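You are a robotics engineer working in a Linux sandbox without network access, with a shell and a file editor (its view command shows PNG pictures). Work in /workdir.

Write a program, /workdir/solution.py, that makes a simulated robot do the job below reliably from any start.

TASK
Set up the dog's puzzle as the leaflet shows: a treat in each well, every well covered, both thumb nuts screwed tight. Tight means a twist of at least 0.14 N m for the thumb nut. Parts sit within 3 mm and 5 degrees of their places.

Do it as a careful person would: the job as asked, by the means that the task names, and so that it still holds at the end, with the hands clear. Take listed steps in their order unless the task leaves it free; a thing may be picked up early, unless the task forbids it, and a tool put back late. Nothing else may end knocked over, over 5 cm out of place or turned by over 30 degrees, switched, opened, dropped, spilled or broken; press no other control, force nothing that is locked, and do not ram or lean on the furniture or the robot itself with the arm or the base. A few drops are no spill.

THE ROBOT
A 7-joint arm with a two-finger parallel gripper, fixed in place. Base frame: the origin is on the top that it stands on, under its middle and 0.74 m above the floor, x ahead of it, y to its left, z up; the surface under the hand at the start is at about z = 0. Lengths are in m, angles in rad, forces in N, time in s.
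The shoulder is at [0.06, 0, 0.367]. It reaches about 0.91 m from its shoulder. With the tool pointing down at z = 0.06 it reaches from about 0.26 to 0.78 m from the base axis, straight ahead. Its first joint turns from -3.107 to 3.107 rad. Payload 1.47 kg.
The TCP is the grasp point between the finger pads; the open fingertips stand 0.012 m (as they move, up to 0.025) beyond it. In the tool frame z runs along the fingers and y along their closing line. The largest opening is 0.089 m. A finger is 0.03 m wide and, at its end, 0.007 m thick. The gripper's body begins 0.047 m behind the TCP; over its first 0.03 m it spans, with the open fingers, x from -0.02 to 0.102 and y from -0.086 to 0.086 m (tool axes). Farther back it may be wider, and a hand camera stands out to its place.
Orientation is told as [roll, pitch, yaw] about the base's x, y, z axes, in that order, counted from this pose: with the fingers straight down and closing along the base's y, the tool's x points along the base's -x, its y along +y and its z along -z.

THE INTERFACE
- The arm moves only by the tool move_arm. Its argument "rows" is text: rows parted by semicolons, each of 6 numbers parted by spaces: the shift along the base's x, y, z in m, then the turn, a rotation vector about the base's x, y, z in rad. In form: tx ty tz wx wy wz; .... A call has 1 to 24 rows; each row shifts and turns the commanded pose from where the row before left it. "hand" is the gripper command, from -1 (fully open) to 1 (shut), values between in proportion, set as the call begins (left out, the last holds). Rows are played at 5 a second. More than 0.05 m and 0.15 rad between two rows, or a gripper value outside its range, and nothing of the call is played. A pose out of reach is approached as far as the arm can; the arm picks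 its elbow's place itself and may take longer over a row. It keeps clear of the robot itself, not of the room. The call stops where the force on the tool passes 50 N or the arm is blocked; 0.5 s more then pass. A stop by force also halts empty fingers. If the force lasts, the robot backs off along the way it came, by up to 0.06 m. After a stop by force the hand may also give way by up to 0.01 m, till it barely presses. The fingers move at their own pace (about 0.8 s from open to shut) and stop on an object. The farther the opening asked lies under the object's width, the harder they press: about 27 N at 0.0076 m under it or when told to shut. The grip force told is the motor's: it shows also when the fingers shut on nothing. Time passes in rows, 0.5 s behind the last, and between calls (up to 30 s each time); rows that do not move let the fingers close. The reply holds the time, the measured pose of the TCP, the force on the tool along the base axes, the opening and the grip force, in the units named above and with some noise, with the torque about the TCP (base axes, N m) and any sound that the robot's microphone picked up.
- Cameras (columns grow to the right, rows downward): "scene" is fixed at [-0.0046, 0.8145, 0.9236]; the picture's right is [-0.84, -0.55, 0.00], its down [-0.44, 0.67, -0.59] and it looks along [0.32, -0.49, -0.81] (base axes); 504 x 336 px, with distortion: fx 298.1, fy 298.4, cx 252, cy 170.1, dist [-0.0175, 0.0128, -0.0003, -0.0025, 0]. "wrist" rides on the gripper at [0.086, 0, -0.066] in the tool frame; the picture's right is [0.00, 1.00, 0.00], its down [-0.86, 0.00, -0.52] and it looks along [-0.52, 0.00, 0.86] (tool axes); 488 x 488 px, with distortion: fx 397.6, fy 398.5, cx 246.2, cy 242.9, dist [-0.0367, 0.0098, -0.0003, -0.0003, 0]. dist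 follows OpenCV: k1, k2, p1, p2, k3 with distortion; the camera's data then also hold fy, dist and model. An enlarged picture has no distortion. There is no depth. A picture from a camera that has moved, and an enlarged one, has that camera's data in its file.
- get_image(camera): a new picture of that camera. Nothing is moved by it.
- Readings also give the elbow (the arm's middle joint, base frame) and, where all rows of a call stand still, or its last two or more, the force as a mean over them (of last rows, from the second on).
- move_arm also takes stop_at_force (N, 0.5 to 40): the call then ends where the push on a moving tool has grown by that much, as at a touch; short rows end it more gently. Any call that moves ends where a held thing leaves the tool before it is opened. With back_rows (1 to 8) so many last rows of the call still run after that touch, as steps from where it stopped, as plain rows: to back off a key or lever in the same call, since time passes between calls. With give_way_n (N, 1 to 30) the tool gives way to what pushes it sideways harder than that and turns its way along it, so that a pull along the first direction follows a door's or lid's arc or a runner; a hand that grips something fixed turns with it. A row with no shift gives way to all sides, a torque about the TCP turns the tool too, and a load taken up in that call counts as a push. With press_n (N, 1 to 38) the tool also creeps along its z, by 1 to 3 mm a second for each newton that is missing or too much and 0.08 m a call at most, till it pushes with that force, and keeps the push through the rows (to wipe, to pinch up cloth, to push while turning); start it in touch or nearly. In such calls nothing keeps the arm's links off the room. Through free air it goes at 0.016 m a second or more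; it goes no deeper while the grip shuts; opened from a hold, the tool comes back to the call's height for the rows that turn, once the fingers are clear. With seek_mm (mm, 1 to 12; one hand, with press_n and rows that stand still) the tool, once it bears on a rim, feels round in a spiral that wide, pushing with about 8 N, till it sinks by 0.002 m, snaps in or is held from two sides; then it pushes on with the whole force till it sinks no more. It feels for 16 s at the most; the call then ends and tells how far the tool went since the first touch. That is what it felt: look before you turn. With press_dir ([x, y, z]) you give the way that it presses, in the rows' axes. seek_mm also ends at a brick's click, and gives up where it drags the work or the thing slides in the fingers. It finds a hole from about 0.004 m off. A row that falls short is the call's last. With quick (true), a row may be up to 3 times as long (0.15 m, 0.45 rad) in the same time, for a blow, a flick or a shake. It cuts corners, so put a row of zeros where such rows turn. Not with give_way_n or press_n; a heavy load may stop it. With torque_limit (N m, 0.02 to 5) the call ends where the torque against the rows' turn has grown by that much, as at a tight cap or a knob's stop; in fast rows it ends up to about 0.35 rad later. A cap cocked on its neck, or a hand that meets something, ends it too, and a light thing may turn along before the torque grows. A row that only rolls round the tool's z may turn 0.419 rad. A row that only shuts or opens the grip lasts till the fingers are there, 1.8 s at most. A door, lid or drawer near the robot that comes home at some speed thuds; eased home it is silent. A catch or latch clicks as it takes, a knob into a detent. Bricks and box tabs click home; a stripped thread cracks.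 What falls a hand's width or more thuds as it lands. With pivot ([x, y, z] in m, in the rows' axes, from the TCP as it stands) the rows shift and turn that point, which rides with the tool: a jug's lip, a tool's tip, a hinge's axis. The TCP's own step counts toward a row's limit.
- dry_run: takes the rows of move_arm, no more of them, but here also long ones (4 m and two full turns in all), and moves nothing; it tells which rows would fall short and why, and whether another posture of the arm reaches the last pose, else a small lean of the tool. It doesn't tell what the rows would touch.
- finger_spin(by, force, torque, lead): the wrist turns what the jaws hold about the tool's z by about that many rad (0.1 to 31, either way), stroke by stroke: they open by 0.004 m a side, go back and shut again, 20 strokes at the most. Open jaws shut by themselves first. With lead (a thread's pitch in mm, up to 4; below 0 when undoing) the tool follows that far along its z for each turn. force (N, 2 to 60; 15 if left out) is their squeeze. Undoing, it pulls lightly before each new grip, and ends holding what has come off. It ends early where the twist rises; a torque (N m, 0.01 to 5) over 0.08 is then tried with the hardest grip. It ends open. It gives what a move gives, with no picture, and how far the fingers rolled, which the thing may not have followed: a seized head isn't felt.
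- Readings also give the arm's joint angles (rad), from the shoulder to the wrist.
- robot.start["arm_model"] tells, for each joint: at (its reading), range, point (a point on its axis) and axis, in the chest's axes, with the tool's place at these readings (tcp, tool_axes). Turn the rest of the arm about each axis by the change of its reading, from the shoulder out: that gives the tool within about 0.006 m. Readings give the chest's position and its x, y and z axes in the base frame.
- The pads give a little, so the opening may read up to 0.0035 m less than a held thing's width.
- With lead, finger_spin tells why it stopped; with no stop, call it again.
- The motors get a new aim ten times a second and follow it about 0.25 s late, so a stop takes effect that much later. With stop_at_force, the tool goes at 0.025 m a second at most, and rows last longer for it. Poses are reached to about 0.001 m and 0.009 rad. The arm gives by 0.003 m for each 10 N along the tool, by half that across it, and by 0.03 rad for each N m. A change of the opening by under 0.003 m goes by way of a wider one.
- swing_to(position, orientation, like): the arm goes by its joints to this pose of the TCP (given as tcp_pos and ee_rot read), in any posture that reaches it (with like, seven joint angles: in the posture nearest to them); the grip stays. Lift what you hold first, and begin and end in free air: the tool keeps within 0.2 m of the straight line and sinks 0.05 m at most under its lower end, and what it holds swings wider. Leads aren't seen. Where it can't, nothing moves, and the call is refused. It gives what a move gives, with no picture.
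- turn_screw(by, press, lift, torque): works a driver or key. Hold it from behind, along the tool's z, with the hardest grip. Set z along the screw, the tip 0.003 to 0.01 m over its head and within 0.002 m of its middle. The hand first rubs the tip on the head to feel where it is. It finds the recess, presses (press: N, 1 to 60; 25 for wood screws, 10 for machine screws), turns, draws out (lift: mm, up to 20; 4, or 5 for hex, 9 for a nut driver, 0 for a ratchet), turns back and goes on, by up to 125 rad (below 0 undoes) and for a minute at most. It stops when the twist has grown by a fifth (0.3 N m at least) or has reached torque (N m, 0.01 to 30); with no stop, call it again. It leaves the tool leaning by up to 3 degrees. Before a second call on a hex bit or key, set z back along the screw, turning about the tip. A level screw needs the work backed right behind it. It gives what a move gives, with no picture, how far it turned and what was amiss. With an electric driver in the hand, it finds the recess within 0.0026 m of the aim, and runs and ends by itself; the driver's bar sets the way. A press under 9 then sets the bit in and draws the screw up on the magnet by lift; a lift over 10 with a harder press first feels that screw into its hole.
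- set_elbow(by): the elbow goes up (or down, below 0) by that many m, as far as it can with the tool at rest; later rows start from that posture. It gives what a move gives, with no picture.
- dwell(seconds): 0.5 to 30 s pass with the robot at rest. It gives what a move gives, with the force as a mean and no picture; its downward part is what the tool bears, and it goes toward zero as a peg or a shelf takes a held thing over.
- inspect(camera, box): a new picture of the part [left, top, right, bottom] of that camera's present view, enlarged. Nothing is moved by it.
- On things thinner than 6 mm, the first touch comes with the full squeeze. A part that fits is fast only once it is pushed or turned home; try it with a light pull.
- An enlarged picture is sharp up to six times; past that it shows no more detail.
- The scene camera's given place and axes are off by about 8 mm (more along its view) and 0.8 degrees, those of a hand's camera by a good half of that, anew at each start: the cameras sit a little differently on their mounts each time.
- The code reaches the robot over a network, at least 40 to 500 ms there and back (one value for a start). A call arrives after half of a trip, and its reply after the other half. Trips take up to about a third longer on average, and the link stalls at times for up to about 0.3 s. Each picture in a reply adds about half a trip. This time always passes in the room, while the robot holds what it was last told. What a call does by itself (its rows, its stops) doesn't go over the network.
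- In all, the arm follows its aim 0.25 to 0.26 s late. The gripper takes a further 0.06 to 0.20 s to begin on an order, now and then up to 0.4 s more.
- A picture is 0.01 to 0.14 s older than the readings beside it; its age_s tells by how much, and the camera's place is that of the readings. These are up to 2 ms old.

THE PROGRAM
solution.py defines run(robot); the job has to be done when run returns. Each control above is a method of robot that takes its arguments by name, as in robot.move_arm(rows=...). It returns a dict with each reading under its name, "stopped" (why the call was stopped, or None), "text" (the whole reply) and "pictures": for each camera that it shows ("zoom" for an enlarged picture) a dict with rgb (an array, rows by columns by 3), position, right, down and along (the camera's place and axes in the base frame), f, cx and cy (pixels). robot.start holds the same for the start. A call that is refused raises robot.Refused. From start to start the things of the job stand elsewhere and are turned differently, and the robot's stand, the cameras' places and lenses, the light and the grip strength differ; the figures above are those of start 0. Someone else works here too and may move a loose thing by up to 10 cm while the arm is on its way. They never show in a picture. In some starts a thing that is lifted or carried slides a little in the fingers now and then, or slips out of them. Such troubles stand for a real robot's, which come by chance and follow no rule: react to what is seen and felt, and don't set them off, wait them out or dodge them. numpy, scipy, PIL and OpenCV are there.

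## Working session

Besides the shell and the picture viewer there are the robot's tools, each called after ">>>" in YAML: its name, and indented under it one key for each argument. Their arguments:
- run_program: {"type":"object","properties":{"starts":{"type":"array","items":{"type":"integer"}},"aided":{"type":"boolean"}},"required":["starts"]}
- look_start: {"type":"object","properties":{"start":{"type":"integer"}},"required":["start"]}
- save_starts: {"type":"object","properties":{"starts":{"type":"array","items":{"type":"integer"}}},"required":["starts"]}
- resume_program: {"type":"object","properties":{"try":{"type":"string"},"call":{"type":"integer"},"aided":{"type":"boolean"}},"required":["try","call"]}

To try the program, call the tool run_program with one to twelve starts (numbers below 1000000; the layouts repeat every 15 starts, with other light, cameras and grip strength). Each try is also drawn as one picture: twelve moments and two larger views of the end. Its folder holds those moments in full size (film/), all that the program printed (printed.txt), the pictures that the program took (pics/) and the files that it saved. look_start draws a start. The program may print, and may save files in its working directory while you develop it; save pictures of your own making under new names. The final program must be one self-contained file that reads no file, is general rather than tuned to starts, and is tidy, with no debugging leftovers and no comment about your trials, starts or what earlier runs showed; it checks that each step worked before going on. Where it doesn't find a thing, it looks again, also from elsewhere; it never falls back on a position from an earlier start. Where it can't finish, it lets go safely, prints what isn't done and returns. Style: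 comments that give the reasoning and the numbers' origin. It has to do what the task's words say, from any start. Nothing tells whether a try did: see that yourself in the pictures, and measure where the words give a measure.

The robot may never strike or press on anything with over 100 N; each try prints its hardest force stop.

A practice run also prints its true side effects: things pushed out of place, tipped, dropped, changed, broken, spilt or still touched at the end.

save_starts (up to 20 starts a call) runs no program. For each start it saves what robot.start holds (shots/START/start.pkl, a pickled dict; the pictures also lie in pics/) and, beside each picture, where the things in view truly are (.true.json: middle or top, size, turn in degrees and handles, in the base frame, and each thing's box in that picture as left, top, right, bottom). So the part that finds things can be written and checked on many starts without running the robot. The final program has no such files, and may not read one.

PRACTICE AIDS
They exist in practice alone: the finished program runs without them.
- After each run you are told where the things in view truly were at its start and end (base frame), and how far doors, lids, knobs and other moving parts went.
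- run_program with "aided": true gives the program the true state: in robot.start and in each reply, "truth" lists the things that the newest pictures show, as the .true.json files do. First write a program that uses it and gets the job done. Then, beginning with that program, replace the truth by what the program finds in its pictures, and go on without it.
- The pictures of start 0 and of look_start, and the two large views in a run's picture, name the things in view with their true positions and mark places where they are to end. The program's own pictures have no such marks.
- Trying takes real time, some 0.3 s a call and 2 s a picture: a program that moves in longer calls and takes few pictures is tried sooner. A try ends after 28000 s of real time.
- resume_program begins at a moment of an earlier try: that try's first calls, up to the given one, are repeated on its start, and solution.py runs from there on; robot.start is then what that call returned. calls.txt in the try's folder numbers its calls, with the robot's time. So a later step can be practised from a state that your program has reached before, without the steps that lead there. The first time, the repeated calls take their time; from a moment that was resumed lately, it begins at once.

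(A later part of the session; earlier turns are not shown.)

```bash
cd /workdir && wc -l src/*.py && cat src/1_geometry.py
```

```text
   329 src/1_geometry.py
   509 src/2_vision.py
   370 src/3_motion.py
   422 src/4_scene.py
   642 src/5_job.py
  2272 total
"""Sets up the dog's puzzle in the order of its leaflet.

The leaflet's steps: a treat into each of the five wells; a slider in at the middle of the
channel and along to the left; the other one along to the right; the bone block between them;
a swing cover onto each stud; a thumb nut onto each stud, screwed tight.

Everything is found with the hand's camera, by fitting models of the parts to its pictures.
Lengths are in m, angles in rad and forces in N; a pose is a 4 x 4 matrix.
"""
import contextlib
import itertools
from dataclasses import dataclass

import cv2
import numpy as np
from scipy import ndimage
from scipy.spatial.transform import Rotation


class Setback(Exception):
    """A step did not work; it can be tried again."""


class Stuck(Exception):
    """The job cannot be taken further."""


# A fit to a picture that shows too little of a thing ends in a ValueError; it is worth another look too.
SETBACKS = (Setback, ValueError)


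# ------------------------------------------------------------------------------------ poses

def pose(place=(0, 0, 0), yaw=0.0, lean=0.0, roll=0.0):
    result = np.eye(4)
    result[:3, :3] = Rotation.from_euler("xyz", [roll, lean, yaw]).as_matrix()
    result[:3, 3] = place
    return result


DOWN = np.diag([-1.0, 1.0, -1.0, 1.0])  # the tool's axes when ee_rot reads zero


def tool_pose(place, yaw, lean=0.0, roll=0.0):
    """The lean is about the fingers' closing line; above zero it raises the camera's side."""
    return pose(place, yaw, lean, roll) @ DOWN


def twist(six):
    """The pose made of a shift and a rotation vector."""
    result = pose(six[:3])
    result[:3, :3] = Rotation.from_rotvec(six[3:]).as_matrix()
    return result


def inverse(frame):
    return np.linalg.inv(frame)


def moved(frame, points):
    return np.asarray(points) @ frame[:3, :3].T + frame[:3, 3]


def raised(frame, height):
    return pose((0, 0, height)) @ frame


def backed(tool, distance):
    """The tool pose drawn back along its fingers."""
    return tool @ pose((0, 0, -distance))


def turn_between(first, second):
    return Rotation.from_matrix(second[:3, :3] @ first[:3, :3].T).as_rotvec()


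def apart(first, second):
    """The horizontal distance between two poses."""
    return np.linalg.norm(first[:2, 3] - second[:2, 3])


def yaw_of(frame):
    return np.arctan2(frame[1, 0], frame[0, 0])


def tilt_of(frame):
    return np.arccos(np.clip(frame[2, 2], -1, 1))


def wrap(angle, period=2 * np.pi):
    return (angle + period / 2) % period - period / 2


# ----------------------------------------------------------------------------------- shapes
# The sizes of the board, the parts and the leaflet were measured in enlarged pictures taken
# from several sides. A solid is the convex hull of its corners.

def disc(radius, z, x=0.0, y=0.0, corners=32):
    angles = np.linspace(0, 2 * np.pi, corners, endpoint=False)
    return np.c_[x + radius * np.cos(angles), y + radius * np.sin(angles), np.full(corners, z)]


def turned(profile, x=0.0, y=0.0, corners=32):
    """A round solid from its (radius, height) pairs."""
    return np.vstack([disc(radius, z, x, y, corners) for radius, z in profile])


def cuboid(xs, ys, zs):
    return np.array(list(itertools.product(xs, ys, zs)), float)


def plate(half_length, half_width, height):
    """A flat box; the middles of its sides are among its corners, as places to grip it."""
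    return cuboid((-half_length, 0, half_length), (-half_width, 0, half_width), (0, height))


def knob(foot, top):
    return turned([(0.012, foot), (0.012, top - 0.004), (0.009, top)])


def bone(half_length, half_width, radius, waist, foot, top):
    """A bar with two round lobes at either end."""
    profile = [(radius - 0.0006, foot), (radius, foot + 0.0006), (radius, top - 0.002), (radius - 0.002, top)]
    return [cuboid((-half_length, half_length), (-waist, waist), (foot + 0.001, top - 0.0015))] + [
        turned(profile, i * half_length, j * half_width, 16) for i in (-1, 1) for j in (-1, 1)]


FROM_BELOW = 1.1  # fingers that lean further against a part no longer clear its base


@dataclass(eq=False)
class Kind:
    """A kind of part. Its frame lies in the middle of its foot, under the place to grip."""
    name: str
    base: list        # solids that the fingers stay above
    handle: list      # solids that the fingers take
    round: bool       # whether the handle can be taken from any side
    symmetry: float   # the turn after which it looks the same; 0 for any turn
    tip: float        # the fingertips' height over its foot when it is taken for fitting
    hue: tuple        # in degrees, once the picture is balanced on the table's green
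    saturation: float  # the least

    def __post_init__(self):
        self.solids = self.base + self.handle
        self.corners = np.vstack(self.solids)
        self.height = self.corners[:, 2].max()
        self.handle_foot = min(solid[:, 2].min() for solid in self.handle)

    def taken_by(self, grip):
        """The corners of what a tool posed so in its frame closes on: from below, that is its base."""
        return np.vstack(self.base if self.base and tilt_of(grip @ DOWN) > FROM_BELOW else self.handle)

    def width(self, grip):
        return np.ptp(self.taken_by(grip) @ grip[:3, 1])


# A treat is taken by its upper half, so that it hangs into the well before it is let go.
TREAT = Kind("treat", [], bone(0.0132, 0.0046, 0.0058, 0.0058, 0, 0.016),
             False, np.pi, 0.007, (11, 30), 0.36)
# On the slider and the block the fingertips stay over the channel's lips, 10.6 mm high.
SLIDER = Kind("slider", [np.vstack([plate(0.0309, 0.027, 0.005), plate(0.0271, 0.0299, 0.005)])],
              [knob(0.005, 0.027)], True, np.pi, 0.0125, (195, 240), 0.25)
BLOCK = Kind("bone block", [plate(0.0334, 0.030, 0.009)],
             bone(0.0187, 0.0058, 0.0072, 0.007, 0.009, 0.0307), False, np.pi, 0.014, (42, 58), 0.6)
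COVER_ARM = 0.065  # from the cover's knob to its eye
COVER = Kind("swing cover", [turned([(0.030, 0), (0.030, 0.007)]),
                             turned([(0.015, 0), (0.015, 0.007)], COVER_ARM),
                             cuboid((0.025, 0.058), (-0.011, 0.011), (0, 0.007))],
             [knob(0.007, 0.029)], True, 2 * np.pi, 0.011, (17, 33), 0.42)
NUT = Kind("thumb nut", [], [turned([(0.015, 0), (0.015, 0.013), (0.0125, 0.0162)])],
           True, 0, 0.003, (-15, 12), 0.36)
KINDS = (TREAT, SLIDER, BLOCK, COVER, NUT)


@dataclass(eq=False)
class Thing:
    kind: Kind
    pose: np.ndarray
    match: float = 1.0  # how well its model covered its patch of colour, 0 to 1
    tries: int = 0      # how often the hand has set out for it
    failed: tuple = ()  # the grips that the hand could not close on it
    fallen: bool = False  # whether it may lie on top of something, or not upright


# The board's frame is on the table under its middle: x runs along the channel, to the right as
# the leaflet draws it, and y towards the studs.
BOARD_X, BOARD_Y = 0.130, 0.085
DECK = 0.0315        # the level of the wells' rims, on which all covers lie
RAIL = 0.0421        # the top of the channel's rails and lips
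RAIL_BACK = -0.001   # where the rails' half of the board ends
CHANNEL_Y, CHANNEL_END, CHANNEL_HALF = -0.043, 0.100, 0.031
LIP_START, LIP_HALF = 0.034, 0.0257
WELL_RADIUS, WELL_FLOOR = 0.0243, 0.009
WELLS = [(-0.068, CHANNEL_Y), (0.0, CHANNEL_Y), (0.068, CHANNEL_Y), (-0.040, 0.042), (0.040, 0.042)]
STUDS = [(-0.105, 0.042), (0.105, 0.042)]
STUD_SHOULDER, STUD_TOP = 0.041, 0.0498
PITCH = 0.00125  # the standard one for a stud 8 mm thick

RAIL_SOLIDS = [
    cuboid((-BOARD_X, BOARD_X), (-BOARD_Y, CHANNEL_Y - CHANNEL_HALF), (DECK, RAIL)),
    cuboid((-BOARD_X, BOARD_X), (CHANNEL_Y + CHANNEL_HALF, RAIL_BACK), (DECK, RAIL)),
    cuboid((-BOARD_X, -CHANNEL_END), (-BOARD_Y, RAIL_BACK), (DECK, RAIL)),
    cuboid((CHANNEL_END, BOARD_X), (-BOARD_Y, RAIL_BACK), (DECK, RAIL)),
] + [cuboid((i * LIP_START, i * CHANNEL_END), CHANNEL_Y + j * np.array([LIP_HALF, CHANNEL_HALF]), (DECK, RAIL))
     for i in (-1, 1) for j in (-1, 1)]
BOARD_SOLIDS = [cuboid((-BOARD_X, BOARD_X), (-BOARD_Y, BOARD_Y), (0, DECK))] + RAIL_SOLIDS + [
    turned([(0.006, DECK), (0.006, STUD_SHOULDER), (0.003, STUD_TOP)], x, y, 8) for x, y in STUDS]


def along_edges(segments, spacing):
    """Points along straight edges, with the edges' directions."""
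    points, directions = [], []
    for start, end in np.asarray(segments, float):
        length = np.linalg.norm(end - start)
        count = int(np.ceil(length / spacing))
        points.append(start + np.outer((np.arange(count) + 0.5) / count, end - start))
        directions.append(np.tile((end - start) / length, (count, 1)))
    return np.vstack(points), np.vstack(directions)


def inner_edges():
    """The board's edges that show from above: the wells' rims, the rails' back and the channel."""
    segments = [((-BOARD_X, RAIL_BACK, RAIL), (BOARD_X, RAIL_BACK, RAIL))]
    for x, y in WELLS:
        rim = disc(WELL_RADIUS, DECK, x, y, 48)
        segments += zip(rim, np.roll(rim, -1, axis=0))
    for side in (-1, 1):
        end, lips = side * CHANNEL_END, (CHANNEL_Y - LIP_HALF, CHANNEL_Y + LIP_HALF)
        segments += [[(end, y, RAIL) for y in lips]]
        segments += [((side * LIP_START, y, RAIL), (end, y, RAIL)) for y in lips]
    return along_edges(segments, 0.004)


INNER_EDGES = inner_edges()


def board_edges(eye):
    """The inner edges, and those of the outer sides that show from this place in the board's frame."""
    x, y = BOARD_X, BOARD_Y
    sides = [((-x, -y), (x, -y), RAIL), ((x, -y), (x, RAIL_BACK), RAIL), ((x, 0.012), (x, y), DECK),
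             ((x, y), (-x, y), DECK), ((-x, y), (-x, 0.012), DECK), ((-x, RAIL_BACK), (-x, -y), RAIL)]
    segments = []
    for start, end, top in sides:
        along = np.subtract(end, start)
        facing = (eye[:2] - start) @ (along[1], -along[0]) / np.linalg.norm(along) / eye[2]
        # Of a side that is seen at a grazing angle, the top is lost in the stronger edge at its foot.
        levels = [top] if facing < 0 else [0] if facing < 0.15 else [0, top]
        segments += [((*start, z), (*end, z)) for z in levels]
    return [np.vstack(pair) for pair in zip(INNER_EDGES, along_edges(segments, 0.004))]


TRAY_FLOOR, TRAY_RIM = 0.004, 0.010

# The leaflet's frame is in the middle of its front edge on the table, with y to its back. Its
# sheet leans back by 30 degrees over a flat foot; LEAFLET_SHEET has y up the sheet.
LEAFLET_HALF, LEAFLET_LENGTH, LEAFLET_DEPTH = 0.210, 0.306, 0.193
LEAFLET_SHEET = pose(roll=np.radians(60))
# In tiles, so that the sheet can be drawn into a picture even when it reaches behind the camera.
LEAFLET_TILES = [cuboid((x, x + LEAFLET_HALF / 2), (y, y + LEAFLET_LENGTH / 4), (-0.004, 0))
                 for x in LEAFLET_HALF * np.arange(-1, 1, 0.5)
                 for y in LEAFLET_LENGTH * np.arange(0, 1, 0.25)]
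LEAFLET_FOOT = cuboid((-LEAFLET_HALF, LEAFLET_HALF), (0, LEAFLET_DEPTH), (0, 0.003))
LEAFLET_HULL = np.vstack([moved(LEAFLET_SHEET, np.vstack(LEAFLET_TILES)), LEAFLET_FOOT])
LEAFLET_BACKING = [LEAFLET_FOOT, cuboid((-1.5, 1.5), (LEAFLET_DEPTH + 0.01, 1.0), (0, 2.0))]  # and a wall


@dataclass(eq=False)
class Slot:
    """A place on the board, in its frame, where the leaflet wants a part."""
    name: str
    kind: Kind
    pose: np.ndarray
    lying: np.ndarray = None  # where its part was let go of, or last seen, on the board
    tight: bool = False       # whether a nut's twist has risen
    draws: int = 0            # how often a treat has been drawn towards the middle of its well
    done: bool = False


def leaflet_steps():
    sides = (("left", -1), ("right", 1))
    names = ("front left", "front middle", "front right", "back left", "back right")
    return ([Slot(f"treat in the {name} well", TREAT, pose((x, y, WELL_FLOOR)))
             for name, (x, y) in zip(names, WELLS)]
            + [Slot(f"{name} slider", SLIDER, pose((*WELLS[1 + side], DECK))) for name, side in sides]
            + [Slot("bone block", BLOCK, pose((*WELLS[1], DECK)))]
            + [Slot(f"{name} swing cover", COVER, pose((*well, DECK), np.pi * (side < 0)))
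               for (name, side), well in zip(sides, WELLS[3:])]
            + [Slot(f"{name} thumb nut", NUT, pose((*stud, STUD_SHOULDER)))
               for (name, _), stud in zip(sides, STUDS)])


# ------------------------------------------------------------------------------ robot's shape
SHOULDER = np.array([0.06, 0.0, 0.367])
FULL_GAP = 0.0888
FINGER_HALF = 0.015
CAMERA_PLACE = np.array([0.086, 0.0, -0.066])  # in the tool's frame
CAMERA_AXIS = np.array([-0.5176, 0.0, 0.8557])
STRAIGHT_DOWN = 0.544  # the lean at which the camera looks straight down


def tip_reach(gap):
    """How far the fingertips stand beyond the TCP, as felt by touching the table."""
    return np.interp(gap, [0, 0.022, 0.034, 0.045, 0.067, FULL_GAP],
                     [0.0246, 0.0252, 0.0247, 0.0238, 0.0196, 0.0123])


def finger_solids(gap):
    """Both fingers in the tool's frame: the thin end, the thick part and the links."""
    tip, half = tip_reach(gap), gap / 2
    steps = ((0.007, tip - 0.017, tip), (0.016, -0.030, tip - 0.017),
             (0.026, -0.047, -0.030), (0.042, -0.090, -0.047))
    return [cuboid((-FINGER_HALF, FINGER_HALF), (side * half, side * (half + thick)), (top, end))
            for side in (-1, 1) for thick, top, end in steps]


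HAND_SOLIDS = [
    cuboid((-0.021, 0.021), (-0.052, 0.052), (-0.080, -0.047)),  # the body's front
    cuboid((-0.036, 0.036), (-0.052, 0.052), (-0.135, -0.080)),  # the body's back
    cuboid((-0.064, -0.036), (-0.020, 0.020), (-0.135, -0.078)),  # the box on its side
    cuboid((0.066, 0.104), (-0.014, 0.014), (-0.088, -0.047)),  # the camera
    cuboid((0.036, 0.075), (-0.006, 0.006), (-0.115, -0.075)),  # the camera's stalk
]
STAND_SOLIDS = [
    cuboid((-0.155, 0.130), (-0.130, 0.225), (0.070, 0.100)),  # the plate under the arm
    cuboid((-0.105, 0.105), (-0.105, 0.105), (0.0, 0.070)),  # its foot
    cuboid((0.020, 0.100), (-0.040, 0.040), (0.100, 0.430)),  # the core of the arm's column
    cuboid((-0.165, -0.075), (0.125, 0.215), (0.100, 1.5)),  # the mast
]
```

```bash
cd /workdir && cat src/3_motion.py
```

```text
# ----------------------------------------------------------------------------------- motion
# The last joint is in the middle of its range when the camera is on the hand's far side, and at
# its end 3.05 rad from there. This "swivel" is kept within less, as the elbow shifts it a little.
MOST_SWIVEL = 2.7
# Upper arm and forearm add up to 0.649 m; some bend is kept.
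MOST_STRETCH = 0.643
# Once the forearm has rolled by a quarter turn the wrist turns over, which takes 0.1 m off the reach.
MOST_ROLL = 1.5
# Nearer to the shoulder the upright arm folds till four of its axes are parallel, and wobbles as the hand rolls.
FOLDED = 0.28
# At this height of the TCP a carried part passes 0.02 m over the knobs on the board.
TRAVEL = 0.12


def to_polar(tool):
    """A tool pose as bearing, radius, height, swivel, lean and roll."""
    roll, lean, yaw = Rotation.from_matrix((tool @ DOWN)[:3, :3]).as_euler("xyz")
    place = tool[:3, 3]
    bearing = bearing_of(place)
    return np.array([bearing, radius_of(place), place[2], wrap(yaw - bearing - np.pi), lean, roll])


def from_polar(polar):
    bearing, radius, z, swivel, lean, roll = polar
    return tool_pose(around_shoulder(bearing, radius, z), bearing + np.pi + swivel, lean, roll)


def swivel_of(tool):
    return to_polar(tool)[3]


def wrist_of(tool):
    """The wrist lies 0.247 m behind the TCP and 0.076 m to the side, towards the shoulder."""
    behind = backed(tool, 0.247)[:3, 3]
    inward = SHOULDER - behind
    inward -= tool[:3, 2] * (inward @ tool[:3, 2])
    return behind + 0.076 * inward / np.linalg.norm(inward)


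def within_reach(tool):
    return np.linalg.norm(wrist_of(tool) - SHOULDER) < MOST_STRETCH


def folded(tool):
    return radius_of(tool[:3, 3]) < FOLDED


def box_points(solids, spacing):
    """Points over the faces of the solids' bounding boxes."""
    points = []
    for solid in solids:
        low, high = solid.min(axis=0), solid.max(axis=0)
        grid = cuboid(*[np.linspace(a, b, int(np.ceil((b - a) / spacing)) + 1) for a, b in zip(low, high)])
        points.append(grid[np.any(np.isclose(grid, low) | np.isclose(grid, high), axis=1)])
    return np.vstack(points)


def hand_points(gap, load=None):
    """The hand's surface in the tool's frame, with that of a thing that it holds."""
    points = [box_points(finger_solids(gap), 0.012), box_points(HAND_SOLIDS, 0.022)]
    if load:
        points += [moved(load.pose, solid) for solid in load.kind.solids]
    return np.vstack(points)


class Obstacles:
    """Boxes to keep clear of, each with a margin of its own."""

    def __init__(self):
        self.boxes = []

    def add(self, solids, frame, margin):
        for solid in solids:
            low, high = solid.min(axis=0), solid.max(axis=0)
            self.boxes.append((inverse(frame @ pose((low + high) / 2)), (high - low) / 2, margin))

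    def distance(self, points, radii=0.0):
        """The least room between balls at these points and the boxes, up to 0.05 m."""
        middle = points.mean(axis=0)
        extent = np.linalg.norm(points - middle, axis=1).max() + np.max(radii)
        least = 0.05
        for to_box, half, margin in self.boxes:
            if np.linalg.norm(np.maximum(np.abs(moved(to_box, middle)) - half, 0)) < extent + 0.07:
                beyond = np.abs(moved(to_box, points)) - half
                gaps = np.linalg.norm(np.maximum(beyond, 0), axis=1) + np.minimum(beyond.max(axis=1), 0)
                least = min(least, (gaps - radii).min() - margin)
        return least

    def hide(self, eye, points):
        """Which of the points lie in or behind a box, as seen from the eye."""
        hidden = np.zeros(len(points), bool)
        for to_box, half, margin in self.boxes:
            start = moved(to_box, eye)
            ways = moved(to_box, points) - start + 1e-12
            shares = np.array([(side * (half + margin) - start) / ways for side in (-1, 1)])
            hidden |= shares.min(axis=0).max(axis=1) < np.minimum(shares.max(axis=0).min(axis=1), 1)
        return hidden

    def clearance(self, tool, hand):
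        """The room left round the hand, the wrist and the forearm's lower end."""
        wrist = wrist_of(tool)
        forearm = SHOULDER + (0, 0, 0.1) - wrist  # the elbow is above the shoulder
        balls = [backed(tool, back)[:3, 3] for back in (0.16, 0.20, 0.24, 0.27)]
        balls += [wrist, wrist + 0.25 * forearm * (radius_of(wrist) > 0.3)]
        return min(self.distance(moved(tool, hand)), self.distance(np.array(balls), 0.052))


def eased(start, end, length, turn):
    """Steps from start to end that begin and end gently and keep within a row's limits."""
    count = int(np.ceil(1.5 * max(length / 0.045, turn / 0.135))) + 1
    shares = np.arange(1, count + 1) / count
    return [start + (end - start) * share for share in shares ** 2 * (3 - 2 * shares)]


def polar_path(corners):
    """Tool poses along legs that are straight in polar terms, so that they go round the robot."""
    path = []
    for start, end in zip(corners, corners[1:]):
        change = np.abs(end - start)
        length = np.linalg.norm([change[0] * max(start[1], end[1]), change[1], change[2]])
        turn = np.linalg.norm([end[0] + end[3] - start[0] - start[3], change[4], change[5]])
        if length > 1e-4 or turn > 1e-3:
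            path += [from_polar(polar) for polar in eased(start, end, length, turn)]
    return path


def straight_path(start, end, step):
    """Tool poses on the straight line, at most step apart."""
    shift, turn = end[:3, 3] - start[:3, 3], turn_between(start, end)
    count = int(max(1, np.ceil(np.linalg.norm(shift) / step), np.ceil(np.linalg.norm(turn) / 0.1)))
    return [shifted(start, np.r_[shift, turn] * (index + 1) / count) for index in range(count)]


def as_rows(start, path):
    rows = [np.r_[end[:3, 3] - begin[:3, 3], turn_between(begin, end)]
            for begin, end in zip([start] + path, path)]
    return "; ".join(" ".join(f"{number:.6f}" for number in row) for row in rows)


def hand_command(gap):
    return float(np.clip(1 - 2 * gap / FULL_GAP, -1, 1))


class Linkage:
    """The arm's joints, from the model that the robot tells."""

    def __init__(self, start):
        model = start["arm_model"]
        chest = pose(start["chest position"])
        chest[:3, :3] = np.transpose(start["chest axes"])
        self.rest = np.array(model["at"])
        self.points = moved(chest, model["point"])
        self.axes = np.array(model["axis"]) @ chest[:3, :3].T
        self.tool = reading_pose(start)

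    def at(self, angles):
        """The tool's pose at these angles, and how each joint then shifts and turns it."""
        frame, points, axes = np.eye(4), [], []
        turns = Rotation.from_rotvec(self.axes * (angles - self.rest)[:, None]).as_matrix()
        for point, axis, turn in zip(self.points, self.axes, turns):
            points.append(moved(frame, point))
            axes.append(frame[:3, :3] @ axis)
            frame = frame @ np.r_[np.c_[turn, point - turn @ point], [[0, 0, 0, 1]]]
        tool = frame @ self.tool
        return tool, np.c_[np.cross(axes, tool[:3, 3] - points), axes].T

    def along(self, angles, path):
        """The angles along a path: the robot always moves its joints by the least that it can."""
        angles = np.array(angles)
        for goal in path:
            for tool in straight_path(self.at(angles)[0], goal, 0.012):
                reached, slopes = self.at(angles)
                error = np.r_[tool[:3, 3] - reached[:3, 3], turn_between(reached, tool)]
                angles = angles + slopes.T @ np.linalg.solve(slopes @ slopes.T + 1e-4 * np.eye(6), error)
            yield angles


class Arm:
    """Moves the arm to absolute poses.

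    Rows count from the commanded pose, which the robot does not tell. The joints go in steps
    of 0.1 degrees, so the measured pose scatters round it by half a millimetre. It is therefore
    followed here by adding up the rows, and drawn to the running mean of the readings.
    """

    def __init__(self, robot):
        self.robot = robot
        self.linkage = Linkage(robot.start)
        self.upright = None  # the reply after the elbow was last raised
        self.aside = False   # whether it has been lowered since
        self.choosy = True   # whether ways on which the wrist would turn over are refused
        self.take(robot.start)

    def take(self, reply):
        """Starts afresh from a reading, after a call that chose its own way."""
        self.reply = reply
        self.aim = self.tool
        self.readings = 1
        return reply

    @property
    def tool(self):
        return reading_pose(self.reply)

    @property
    def gap(self):
        return self.reply["finger_gap"]

    @property
    def turned_over(self):
        return abs(self.reply["joint angles"][4]) > MOST_ROLL

    @property
    def polar(self):
        """The commanded pose; near the last joint's ends its reading tells the swivel's side."""
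        polar = to_polar(self.aim)
        if abs(polar[3]) > 2.0 and polar[3] * self.reply["joint angles"][6] > 0:
            polar[3] -= 2 * np.pi * np.sign(polar[3])
        return polar

    def follow(self, path, **options):
        """Plays a path; gives the reason if it was cut short."""
        for first in range(0, len(path), 24):
            part = path[first:first + 24]
            self.reply = self.robot.move_arm(rows=as_rows(self.aim, part), **options)
            options.pop("hand", None)
            stopped = self.reply["stopped"]
            error = np.r_[self.tool[:3, 3] - part[-1][:3, 3], turn_between(part[-1], self.tool)]
            slack = 0.004 + 0.01 * np.ptp([tool[:3, 3] for tool in path], axis=0).sum()  # long moves settle late
            if stopped and "as far along as the tool got" in stopped:
                self.aim = nearest_on([self.aim] + part, self.tool[:3, 3])
            elif stopped or np.linalg.norm(error[:3]) > slack or np.linalg.norm(error[3:]) > 0.03:
                self.take(self.reply)
                stopped = stopped or "the arm fell short"
            else:
                self.readings = min(self.readings + 1, 6)
                self.aim = shifted(part[-1], error / self.readings)
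            if stopped:
                return stopped
        return None

    def line(self, goal, step=0.02, **options):
        return self.follow(straight_path(self.aim, goal, step), **options)

    def touch(self, goal, force=3.0, step=0.001):
        """Creeps towards the goal; tells whether something was met on the way."""
        stopped = self.line(goal, step, stop_at_force=force)
        if stopped and "as much as was asked" not in stopped:
            raise Setback(stopped)
        return bool(stopped)

    def rub(self, path):
        """Follows a path while the tool keeps up a light push along the fingers."""
        self.follow(path, press_n=3)
        self.take(self.reply)

    def drag(self, way):
        """Draws along what the fingertips rest on; the push builds up in the first rows."""
        self.rub([pose(share * way) @ self.aim for share in np.linspace(-0.25, 1, 16).clip(0)])

    def grip(self, gap):
        """Sets the fingers' opening; at zero they take hold with their full force."""
        self.reply = self.robot.move_arm(rows="0 0 0 0 0 0", hand=hand_command(gap))

    def reaches(self, path):
        """Asks the robot, which knows its own body and its joints' ends."""
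        picked = np.unique(np.linspace(0, len(path) - 1, 24).round().astype(int))
        reply = self.robot.dry_run(rows=as_rows(self.aim, [path[index] for index in picked]))
        return "fall short" not in reply["text"]

    def turns_over(self, path):
        """Whether the wrist would turn over on a path."""
        postures = self.linkage.along(self.reply["joint angles"], path)
        return not self.turned_over and any(abs(angles[4]) > MOST_ROLL for angles in postures)

    def raise_elbow(self):
        """Turning the hand makes the elbow wander sideways; this brings it back to the top."""
        angles = self.reply["joint angles"]
        if self.reply is not self.upright and max(abs(angles[2]), abs(angles[4])) > 0.6:
            self.reply = self.upright = self.robot.set_elbow(by=0.3)
            note("elbow", np.array(angles) / 1000, np.array(self.reply["joint angles"]) / 1000, self.tool[:3, 3] - self.aim[:3, 3], self.reply["stopped"])

    def lower_elbow(self):
        """Swings the elbow out to the side, 0.15 m under its top, where the last joint rolls the hand alone."""
        self.reply = self.robot.set_elbow(by=min(-0.01, 0.5 - self.reply["elbow"][2]))
        self.aside = True
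        note("lowered elbow", np.array(self.reply["joint angles"]) / 1000, self.tool[:3, 3] - self.aim[:3, 3])

    def back_off(self, goal):
        """Goes straight to a pose; if the folded arm is in its own way, it lowers its elbow for that."""
        if self.line(goal, 0.012) and folded(self.aim):
            self.lower_elbow()
            self.line(goal, 0.012)

    def unwind(self, obstacles, hand):
        """Gives the arm an upright posture again, high over the table where the hand may swing."""
        bearing, _, _, swivel, lean, _ = self.polar
        for turn, tilt, radius in itertools.product((0, 1, -1), (0, lean), (0.38, 0.52)):
            high = from_polar([bearing, radius, 0.44, np.clip(swivel + turn, -3, 3), tilt, 0])
            path = next(self.routes(high, obstacles, hand), None)
            if path and self.reaches(path):
                self.follow(path)
                break
        if self.tool[2, 3] > 0.38:  # a swing may sink by 0.05 m, and the leaflet is 0.27 m high
            yaw = bearing + np.pi + np.clip(swivel, -1, 1)
            with contextlib.suppress(self.robot.Refused):  # it may find a way the next time
                self.take(self.robot.swing_to(position=around_shoulder(bearing, 0.38, 0.44).tolist(),
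                                              orientation=[0, 0, wrap(yaw)], like=[bearing, 0, 0, 1.7, 0, 1.4, 0]))
        note("unwound", np.array(self.reply["joint angles"]) / 1000, self.tool[:3, 3], self.reply["stopped"])

    def routes(self, goal, obstacles, hand):
        """The clear ways to a pose, the lowest and most direct first."""
        start, end = self.polar, to_polar(goal)
        # A way may be as tight as its ends are, but no tighter.
        least = min(0.004, obstacles.clearance(self.aim, hand), obstacles.clearance(goal, hand)) - 0.001
        # Only a short way may stay low: something may have been put in it unseen.
        ways = [[start, end]] if apart(self.aim, goal) < 0.03 else []
        for height, radius in itertools.product((TRAVEL, 0.15, 0.19, 0.25, 0.36), (None, 0.6, 0.4)):
            ups = [start.copy(), end.copy()]
            for corner in ups:
                corner[2] = max(corner[2], height)
            if radius is None:
                ways.append([start, *ups, end])
                continue
            # Turn where there is room: drawn in from the leaflet, or out from the stand.
            for corner in ups:
                corner[1] = np.clip(corner[1], 0.33, radius)
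            ways.append([start, *ups, end])
            ways.append([start, np.r_[start[:2], ups[0][2], start[3:]], *ups,
                         np.r_[end[:2], ups[1][2], end[3:]], end])
        for corners in ways:
            path = polar_path(corners) or [goal]
            if all(within_reach(tool) and obstacles.clearance(tool, hand) >= least for tool in path):
                yield path

    def go(self, goal, obstacles, hand, then=(), gap=None):
        """Goes to a pose if the poses to follow can be reached from it; tells whether it did."""
        for path in itertools.islice(self.routes(goal, obstacles, hand), 4):
            whole = path + list(then)
            if (self.aside or not self.choosy or not self.turns_over(whole)) and self.reaches(whole):
                # Two rows at rest let the arm settle before a picture is taken.
                options = {} if gap is None else {"hand": hand_command(gap)}
                stopped = self.follow(path + [goal] * 2, **options)
                if stopped:
                    raise Setback(stopped)
                return True
        return False

    def travel(self, goal, obstacles, hand, then=(), gap=None, rolling=False):
        """As go, but in a good posture: upright, or with the elbow aside if the hand is to roll near the stand."""
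        def unfolded(tool):  # the elbow changes sides only where the arm has room for it
            return from_polar([bearing_of(tool[:3, 3]), FOLDED + 0.1, TRAVEL + 0.02, 0, 0, 0])

        if self.aside:
            self.go(unfolded(self.aim), obstacles, hand)
            self.aside = False
        self.raise_elbow()
        if abs(self.reply["joint angles"][4]) > MOST_ROLL - 0.3 and self.reply["grasp_force"] < 5:
            self.unwind(obstacles, hand)  # but nothing is carried that high
        if rolling and folded(goal) and self.go(unfolded(goal), obstacles, hand):
            self.lower_elbow()
        return self.go(goal, obstacles, hand, then, gap)


def nearest_on(path, place):
    """The pose on a path that is nearest to a place."""
    fine = [tool for start, end in zip(path, path[1:]) for tool in straight_path(start, end, 0.0001)]
    return min([path[0]] + fine, key=lambda tool: np.linalg.norm(tool[:3, 3] - place))
```

```bash
cd /workdir && cat src/4_scene.py
```

```text
# ------------------------------------------------------------------------------------ scene
TABLE_SOLID = cuboid((-2, 2), (-2, 2), (-1, 0))


def aimed(target, distance, swivel, lean):
    """The tool pose in which the camera looks at a point from that far."""
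    tool = tool_pose((0, 0, 0), bearing_of(target) + np.pi + swivel, lean)
    tool[:3, 3] = target - tool[:3, :3] @ (CAMERA_PLACE + distance * CAMERA_AXIS)
    return tool


def guided(slot):
    """The pose in its guide that is nearest to where a slot's part is thought to lie."""
    x, y, z = slot.lying[:3, 3]
    if slot.kind is COVER:
        eye = moved(slot.pose, (COVER_ARM, 0, 0))
        return pose(eye, np.arctan2(eye[1] - y, eye[0] - x)) @ pose((-COVER_ARM, 0, 0))
    return {SLIDER: pose((x, CHANNEL_Y, DECK)), BLOCK: slot.pose,
            NUT: pose((*slot.pose[:2, 3], z))}.get(slot.kind, slot.lying)


class Scene:
    """What is known of the table, kept up to date by looking."""

    def __init__(self, robot, arm):
        self.robot, self.arm = robot, arm
        self.camera = Camera(robot.start)
        self.slots = leaflet_steps()
        self.leaflet = self.board = None
        self.leaflet_margin = 0.016  # the survey places it no better than this
        self.loose = []     # the parts that lie on the table
        self.held = None    # the part in the hand, posed in the tool's frame
        self.taken = None   # that pose as it was when the fingers closed
        self.overview = []  # the views of the last survey

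    def picture(self):
        reply = self.robot.get_image(camera="wrist")
        return View(reply["pictures"]["wrist"], self.camera, self.arm.tool, self.arm.gap)

    def fixtures(self):
        """The robot's stand, the leaflet and the wall."""
        obstacles = Obstacles()
        obstacles.add(STAND_SOLIDS, np.eye(4), 0.004)
        if self.leaflet is not None:
            obstacles.add([np.vstack(LEAFLET_TILES)], self.leaflet @ LEAFLET_SHEET, self.leaflet_margin)
            obstacles.add(LEAFLET_BACKING, self.leaflet, 0.004)
        return obstacles

    def obstacles(self, skip=None):
        obstacles = self.fixtures()
        obstacles.add([TABLE_SOLID], np.eye(4), -0.004)
        if self.board is not None:
            obstacles.add(BOARD_SOLIDS, self.board, -0.002)
        for slot in self.slots:
            if slot.lying is not None and slot is not skip:
                obstacles.add(slot.kind.solids, self.board @ slot.lying, 0.0)
        for thing in self.loose:
            if thing is not skip:
                obstacles.add(thing.kind.solids, thing.pose, 0.003)
        return obstacles

    def hand(self, gap=None):
        return hand_points(self.arm.gap if gap is None else gap, self.held)

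    def foreground(self, view):
        """The pixels of the hand, its load, the stand and the leaflet with its drawn parts."""
        mask = view.fingers() | view.paint(STAND_SOLIDS[:1], grow=3)
        if self.leaflet is not None:
            mask |= view.paint(LEAFLET_TILES, self.leaflet @ LEAFLET_SHEET, 6)
        if self.held:
            mask |= view.paint(self.held.kind.solids, view.tool @ self.held.pose, 8)
        return mask

    def off_table(self, view):
        """The pixels in which nothing can be seen lying on the table."""
        mask = self.foreground(view)
        if self.board is not None:
            mask |= view.paint(BOARD_SOLIDS, self.board, 4) | self.on_board(view, self.board)
        return mask

    def on_board(self, view, board, skip=None):
        """The pixels of the parts that have been fitted; the treats lie below the rims."""
        mask = np.zeros(view.shape, bool)
        for slot in self.slots:
            if slot.lying is not None and slot is not skip and slot.kind is not TREAT:
                mask |= view.paint(slot.kind.solids, board @ slot.lying, 3)
        return mask

    def look_at(self, target, distance=0.26, swivel=None, lean=0.35):
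        """A view of a point, as nearly from that side and at that lean as there is room for."""
        obstacles, fixtures, hand = self.obstacles(), self.fixtures(), self.hand()
        wanted = np.clip(self.arm.polar[3], -1.5, 1.5) if swivel is None else swivel
        choices = itertools.product(wanted + np.arange(-2, 2.1, 0.5), lean + np.arange(-0.6, 0.61, 0.2))
        for turn, tilt in sorted(choices, key=lambda c: abs(c[0] - wanted) + 3 * abs(c[1] - lean)):
            tool = aimed(target, distance, turn, tilt)
            sight_line = np.linspace(moved(tool, CAMERA_PLACE), target, 14)[:-2]
            if (abs(swivel_of(tool)) < MOST_SWIVEL and within_reach(tool)
                    and obstacles.clearance(tool, hand) > 0.02 and fixtures.distance(sight_line) > 0.012
                    and self.arm.travel(tool, obstacles, hand)):
                return self.picture()
        raise Setback("there is no place to look from")

    def survey(self, again=0):
        """Looks over the table from high up; each repeat does so from other places."""
        arm = self.arm
        if self.leaflet is None:
            # Nothing is known yet: rise, and draw in over the stand, before turning the hand.
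            start = arm.polar
            above = start + (0, 0, 0.06, 0, 0, 0)
            drawn_in = np.r_[start[0], 0.4, 0.46, start[3:]]
            arm.follow(polar_path([start, above, drawn_in, np.r_[drawn_in[:3], 0, 0, 0]]))
        # From 0.5 m up five views overlap and show the half circle that the arm reaches.
        radius, z, lean = ((0.39, 0.5, 0.58), (0.36, 0.42, 0.25), (0.42, 0.42, 0.8))[again % 3]
        bearings = np.linspace(-1.5, 1.5, 5) if again == 0 else np.linspace(-1.8, 1.8, 8)
        views = []
        for bearing in bearings[::-1] if arm.polar[0] > 0 else bearings:
            if arm.travel(from_polar([bearing, radius, z, 0, lean, 0]), self.obstacles(), self.hand()):
                views.append(self.picture())
        if not views:
            raise Setback("there is no place to look from")
        self.overview = views
        if self.leaflet is None:
            self.camera.balance(views)
            leaflet, score = find_leaflet(views)
            note("leaflet", leaflet, score)
            if score < 0.9:  # a strip of table before nothing at all scores 0.5
                raise Setback("the leaflet was not found")
            self.leaflet = leaflet

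    def board_sight(self, view, board):
        return Sight(view, self.foreground(view) | self.on_board(view, board))

    def find_board(self, views):
        """Finds the board anew, as the largest patch of wood in these views."""
        found = [(board_patch(view, self.foreground(view)), view) for view in views]
        found = [(patch, view) for patch, view in found if patch is not None]
        if not found:
            raise Setback("the board was not found")
        patch, view = max(found, key=lambda pair: pair[0].sum())
        for _ in range(3):
            view = self.look_at(view.on_level(centroid(patch), DECK)[0], 0.44, 0.0, STRAIGHT_DOWN)
            patch = board_patch(view, self.foreground(view))
            if patch is None:
                break
            fits = [fit_pose([self.board_sight(view, guess)], guess, [0.02, 0.02, 0.006, 0.01, 0.01, 0.1],
                             (0.012, 0.008, 0.005, 0.003, 0.002))
                    for guess in board_guesses(view, patch)]
            board, fit = min(fits, key=lambda pair: pair[1].misfit)
            note("board", board, [f[1] for f in fits])
            if fit.share > 0.6:
                self.board = pose((*board[:2, 3], 0), yaw_of(board))
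                return view
        raise Setback("the board was not found")

    def calibrate(self, first):
        """Finds how the camera sits on the hand, from views of the board from several sides."""
        middle = moved(self.board, (0, 0, DECK))
        views = [first] + [self.look_at(middle, distance, swivel, lean) for distance, swivel, lean in (
            (0.30, -1.8, 0.3), (0.20, -0.9, 0.0), (0.26, 0.0, 0.3), (0.20, 0.9, 0.1), (0.26, 1.8, 0.5))]
        sights = [self.board_sight(view, self.board) for view in views]
        # The mount is told to be off by about 5 mm, more along its view, and half a degree. The table is level.
        spread = np.r_[0.005, 0.005, 0.012, [0.01] * 3, flat(0.01, 0.03, 0.001)]
        # Seen from opposite sides such errors add up, so the search begins wide and narrows slowly.
        reaches = (0.03, 0.03, 0.02, 0.02, 0.012, 0.012, 0.008, 0.005, 0.003, 0.0015, 0.001)
        mount, board, results = self.camera.mount, self.board, []
        for _ in range(3):
            level = pose((*board[:2, 3], 0), yaw_of(board))
            fit = refine(sights, lambda values, view: inverse(view.tool @ mount @ twist(values[:6]))
                         @ shifted(level, values[6:]), spread, reaches)
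            note("calibration", fit)
            mount, board = mount @ twist(fit.values[:6]), shifted(level, fit.values[6:])
            results.append((fit.share, mount, board))
            if fit.share > 0.92:
                break
        share, mount, board = max(results, key=lambda result: result[0])
        if share < 0.83:  # at least five of the six views have to agree
            raise Setback("the views of the board do not agree")
        self.camera.mount, self.board = mount, board

    def measure_leaflet(self):
        """Refines the leaflet's pose by its outline, so that parts close to it can be taken."""
        sights = [LeafletSight(view, view.fingers()) for view in self.overview]
        leaflet, fit = fit_pose(sights, self.leaflet, flat(0.015, 0.08), (0.035, 0.02, 0.012, 0.006, 0.003))
        note("leaflet fit", leaflet, fit)
        if fit.share > 0.45:
            self.leaflet, self.leaflet_margin = leaflet, 0.006

    def explore(self):
        """Finds the leaflet, the board, the camera's true place and the parts."""
        for again in range(3):
            try:
                self.survey(again)
                self.calibrate(self.find_board(self.overview))
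                self.measure_leaflet()
                for view in self.overview:
                    self.notice(view)
                return
            except (*SETBACKS, self.robot.Refused) as setback:
                note("setback", str(setback))
                print(f"Setback: {setback}.")
                reason = setback
        raise Stuck(reason)

    def track_board(self, view):
        """Refines the board's pose in a view; tells whether it is still about where it was."""
        sights = [self.board_sight(view, self.board)]
        # The model and the camera's place are good to 0.6 mm, which from close by is some pixels.
        tolerance = max(1.3, 0.0006 * view.focal[0] / (view.pose[2, 3] - DECK))
        reaches = (0.003, 0.0015, 0.001)
        board, fit = fit_pose(sights, self.board, flat(0.003, 0.015), reaches, tolerance)
        if fit.share < 0.92:  # it stands loose, and a few newtons shove it
            shoved = min((fit_pose(sights, pose(shift) @ self.board, flat(0.005, 0.04), reaches, tolerance)
                          for shift in np.vstack([disc(0.004, 0, corners=6), disc(0.008, 0, corners=12)])),
                         key=lambda pair: pair[1].misfit)
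            if shoved[1].share > fit.share + 0.08:
                board, fit = shoved
        note("track", board, fit)
        if fit.share < 0.7:
            return False
        self.board = board
        return True

    def follow_board(self, distance=0.44):
        """A view of the board from above; the board is found anew if it has been moved."""
        view = self.look_at(moved(self.board, (0, 0, DECK)), distance, 0.0, STRAIGHT_DOWN)
        if not self.track_board(view):
            view = self.find_board([view])
            self.track_board(view)
        return view

    def notice(self, view):
        """Brings the list of loose parts up to date with a view; gives those that it shows."""
        hidden = self.off_table(view)
        shown = []
        for thing in spot_parts(view, hidden):
            known = [old for old in self.loose
                     if old.kind is thing.kind and apart(old.pose, thing.pose) < 0.025]
            if not known:
                self.loose.append(thing)
            elif thing.match > min(known[0].match, 0.6):
                known[0].pose, known[0].match = thing.pose, thing.match
            shown.append(known[0] if known else thing)
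        # Glare can hide a part's colour, so it is only dropped where something else shows instead.
        known = np.any([view.table] + [view.paint(thing.kind.solids, thing.pose, 2) for thing in shown], axis=0)
        for thing in list(self.loose):
            place = view.paint(thing.kind.solids, thing.pose) & ~hidden
            if thing not in shown and place.sum() > 100 and known[place].mean() > 0.75:
                self.loose.remove(thing)
        return shown

    def missing(self, kind):
        """How many more parts of a kind are needed than are known."""
        return (sum(slot.kind is kind and slot.lying is None for slot in self.slots)
                - sum(thing.kind is kind and thing.match > 0 for thing in self.loose))

    def search(self, kind):
        """Looks over the whole table for missing parts of a kind."""
        for again in range(1, 4):
            if self.missing(kind) > 0:
                self.survey(again)
                for view in self.overview:
                    self.notice(view)
                for view in self.overview:
                    for patch in self.strays(view, kind)[0][:max(0, self.missing(kind))]:
                        self.loose.append(Thing(kind, pose(crossing([view], [patch])), fallen=True))

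    def strays(self, view, kind):
        """The patches of a kind's colour that are no known part's, and the pixels that may hide more."""
        own = view.coloured(kind.hue, kind.saturation) & ~view.coloured(WOOD_HUE, 0)
        hidden = self.foreground(view)
        known = [(thing.kind, thing.pose) for thing in self.loose if thing.match > 0]
        known += [(slot.kind, self.board @ slot.lying) for slot in self.slots if slot.lying is not None
                  and not (slot.kind is TREAT and kind is not TREAT)]
        for other, frame in known:
            alike = other.hue[0] < kind.hue[1] - 5 and kind.hue[0] < other.hue[1] - 5
            hidden |= view.paint(other.solids, frame, 4) & (alike | ~grown(own, 3))
        own &= view.table_top() & ~hidden
        found = []
        for patch in patches(own, 25):
            size = view.paint(kind.solids, pose(crossing([view], [patch]))).sum()
            if 0.2 * size < patch.sum() < 2 * size and (kind is not COVER or shade_fits(view, patch, kind)):
                found.append(patch)
        return found, hidden

    def blockers(self, skip=None):
        """What may stand between the camera and a part on the board."""
        blockers = Obstacles()
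        blockers.add(RAIL_SOLIDS, self.board, 0.0003)
        for slot in self.slots:
            if slot.lying is not None and slot is not skip:
                blockers.add(slot.kind.solids, self.board @ slot.lying, 0.0003)
        return blockers

    def examine_fallen(self, thing):
        """Finds how a fallen part lies, from three sides; gives the last view."""
        kind, place = thing.kind, thing.pose[:3, 3]
        thing.match = 0.0
        sights, masks = [], []
        for distance, swivel, lean in ((0.38, None, 0.5), (0.22, -1.6, 0.1), (0.22, 0, 0.1), (0.22, 1.6, 0.1)):
            view = self.look_at(place, distance, swivel, lean)
            found, hidden = self.strays(view, kind)
            offsets = [np.linalg.norm((crossing([view], [patch]) - place)[:2]) for patch in found]
            if found and (not sights or min(offsets) < 0.04):
                masks.append(found[np.argmin(offsets)])
                sights.append(PartSight(view, hidden, kind, self.blockers()))
                place = crossing([sight.view for sight in sights], masks)
        if len(sights) > 1:
            thing.pose, thing.match = tumbled_pose(sights, masks, self.obstacles(thing))
        note("fallen", kind.name, thing.pose, float(thing.match), len(sights))
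        if thing.match < 0.4:
            self.loose.remove(thing)
            raise Setback(f"the {kind.name} was not found where it fell")
        return view

    def fell_into_well(self, thing):
        """Whether a fallen part is a treat below the rim of an empty well, which it then fills."""
        lying = inverse(self.board) @ thing.pose
        for slot in self.slots:
            if (thing.kind is slot.kind is TREAT and slot.lying is None and apart(lying, slot.pose) < WELL_RADIUS
                    and moved(lying, TREAT.corners)[:, 2].max() < DECK + 0.0005):
                slot.lying, slot.done = lying, True
                self.loose.remove(thing)
                return True
        return False

    def measure(self, thing, views, last=False):
        """Refines the pose of a part on the table; tells whether it fits these views."""
        kind = thing.kind
        sights = [PartSight(view, self.off_table(view), kind) for view in views]
        spread = flat(0.01, 0.3 if kind.symmetry else FIXED)
        # What has no table showing round it lies on the tray.
        view = views[0]
        rim = view.paint(kind.solids, thing.pose, 9) & ~view.paint(kind.solids, thing.pose, 4)
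        rim &= ~self.off_table(view)
        thing.pose[2, 3] = TRAY_FLOOR if view.table[rim].sum() < 0.3 * rim.sum() else 0.0
        note("rim", float(view.table[rim].mean()))
        # A slider is only 2 mm longer than wide, too little for the rough pose to tell.
        guesses = [thing.pose @ pose(yaw=turn) for turn in (0, np.pi / 2)[:1 + (kind is SLIDER)]]
        fits = [fit_pose(sights, guess, spread, (0.004, 0.002, 0.001, 0.001)) for guess in guesses]
        found, fit = min(fits, key=lambda pair: pair[1].misfit)
        note("measure", kind.name, found, [f[1] for f in fits])
        if fit.share < 0.5 or (last and fit_pose(sights[-1:], found, [FIXED] * 6, [0.001])[1].share < 0.4):
            return False
        thing.pose = found
        return True

    def examine(self, thing):
        """A close view of a loose part, or of one of its kind near its place, and that part."""
        side = (None, 1.2, -1.2)[thing.tries % 3]
        thing.tries += 1
        if thing.fallen:
            return thing, self.examine_fallen(thing)
        for _ in range(3):
            place = moved(thing.pose, (0, 0, 0.01))
            view = self.look_at(place, swivel=side)
            shown = [other for other in self.notice(view) if other.kind is thing.kind]
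            if thing in self.loose and thing.match > 0:  # glare may hide its colour
                shown.append(thing)
            nearest = min(shown, key=lambda other: apart(other.pose, pose(place)), default=None)
            if nearest is None:
                break
            thing = nearest
            if apart(thing.pose, pose(place)) < 0.04:
                fits = self.measure(thing, [view])
                if fits and (thing.kind is not NUT or hole_votes([view], thing.pose) >= 0):
                    return thing, view
                thing.fallen = fits or thing.tries > 1
                break
        thing.match *= thing.fallen
        raise Setback(f"the {thing.kind.name} was not found as it had been")

    def measure_held(self, view):
        """Refines the held part's pose in the hand; tells whether it shows there."""
        held = self.held
        sights = [PartSight(view, view.fingers(4), held.kind)]
        to_camera = inverse(self.camera.mount)
        turn = 0.1 if held.kind.symmetry else FIXED
        # One view hardly tells a shift across the fingers from one along them. But a part is
        # taken to within a millimetre; after that it slides along them or swings between them.
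        slid = [0.0007, 0.0005, 0.004, 0.005, 0.02, turn / 2]
        swung = [0.004, 0.002, 0.006, 0.15, 0.15, 1.5 * turn]
        pads = pose((0, 0, tip_reach(view.gap) - 0.007))
        guesses = [(self.taken, slid, 0.0), (raised(self.taken, 0.007), slid, 0.1)]
        guesses += [(pads @ pose(lean=swing) @ inverse(pads) @ self.taken, swung, 0.2)
                    for swing in (0, 0.25, -0.25, 0.5, -0.5)]
        best = 0.45
        for guess, spread, handicap in guesses:
            if 0.95 - handicap > best:
                fit = refine(sights, lambda values, _: to_camera @ shifted(guess, values),
                             spread, (0.008, 0.005, 0.0025, 0.001, 0.0006)[spread is slid:])
                if fit.share - handicap > best:
                    best, held.pose = fit.share - handicap, shifted(guess, fit.values)
                    note("held", held.kind.name, held.pose, fit, self.taken)
        return best > 0.45

    def measure_fitted(self, slot, view):
        """Refines where a slot's part lies on the board; tells whether it shows there."""
        kind, hidden = slot.kind, self.foreground(view)
        if kind is TREAT:
            hidden |= ~view.paint([disc(WELL_RADIUS - 0.001, DECK, *slot.pose[:2, 3])], self.board)
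        # What guides a part leaves it about a millimetre of play; a cover swings about its eye.
        spread = {TREAT: flat(0.01, 0.2), SLIDER: [0.01, *flat(0.0006, 0.015)[1:]], BLOCK: flat(0.0006, 0.015),
                  COVER: flat(0.0005, 0.2), NUT: flat(0.0005, FIXED, 0.005)}[kind]
        pivot = pose((COVER_ARM * (kind is COVER), 0, 0))
        guess = guided(slot) @ pivot

        def lying(values):
            return shifted(guess, values) @ inverse(pivot)

        to_camera = inverse(view.pose) @ self.board
        fit = refine([PartSight(view, hidden, kind, self.blockers(slot))],
                     lambda values, _: to_camera @ lying(values),
                     spread, (0.006, 0.003, 0.001, 0.001)[kind is BLOCK:])
        place = view.paint(kind.solids, self.board @ lying(fit.values)) & ~hidden
        own = view.coloured(kind.hue, kind.saturation)[place]
        note("fitted", slot.name, inverse(slot.pose) @ lying(fit.values), fit, own.sum() / max(1, len(own)))
        if fit.share < 0.5 or own.sum() < 0.15 * len(own):
            return False
        slot.lying = lying(fit.values)
        return True
```

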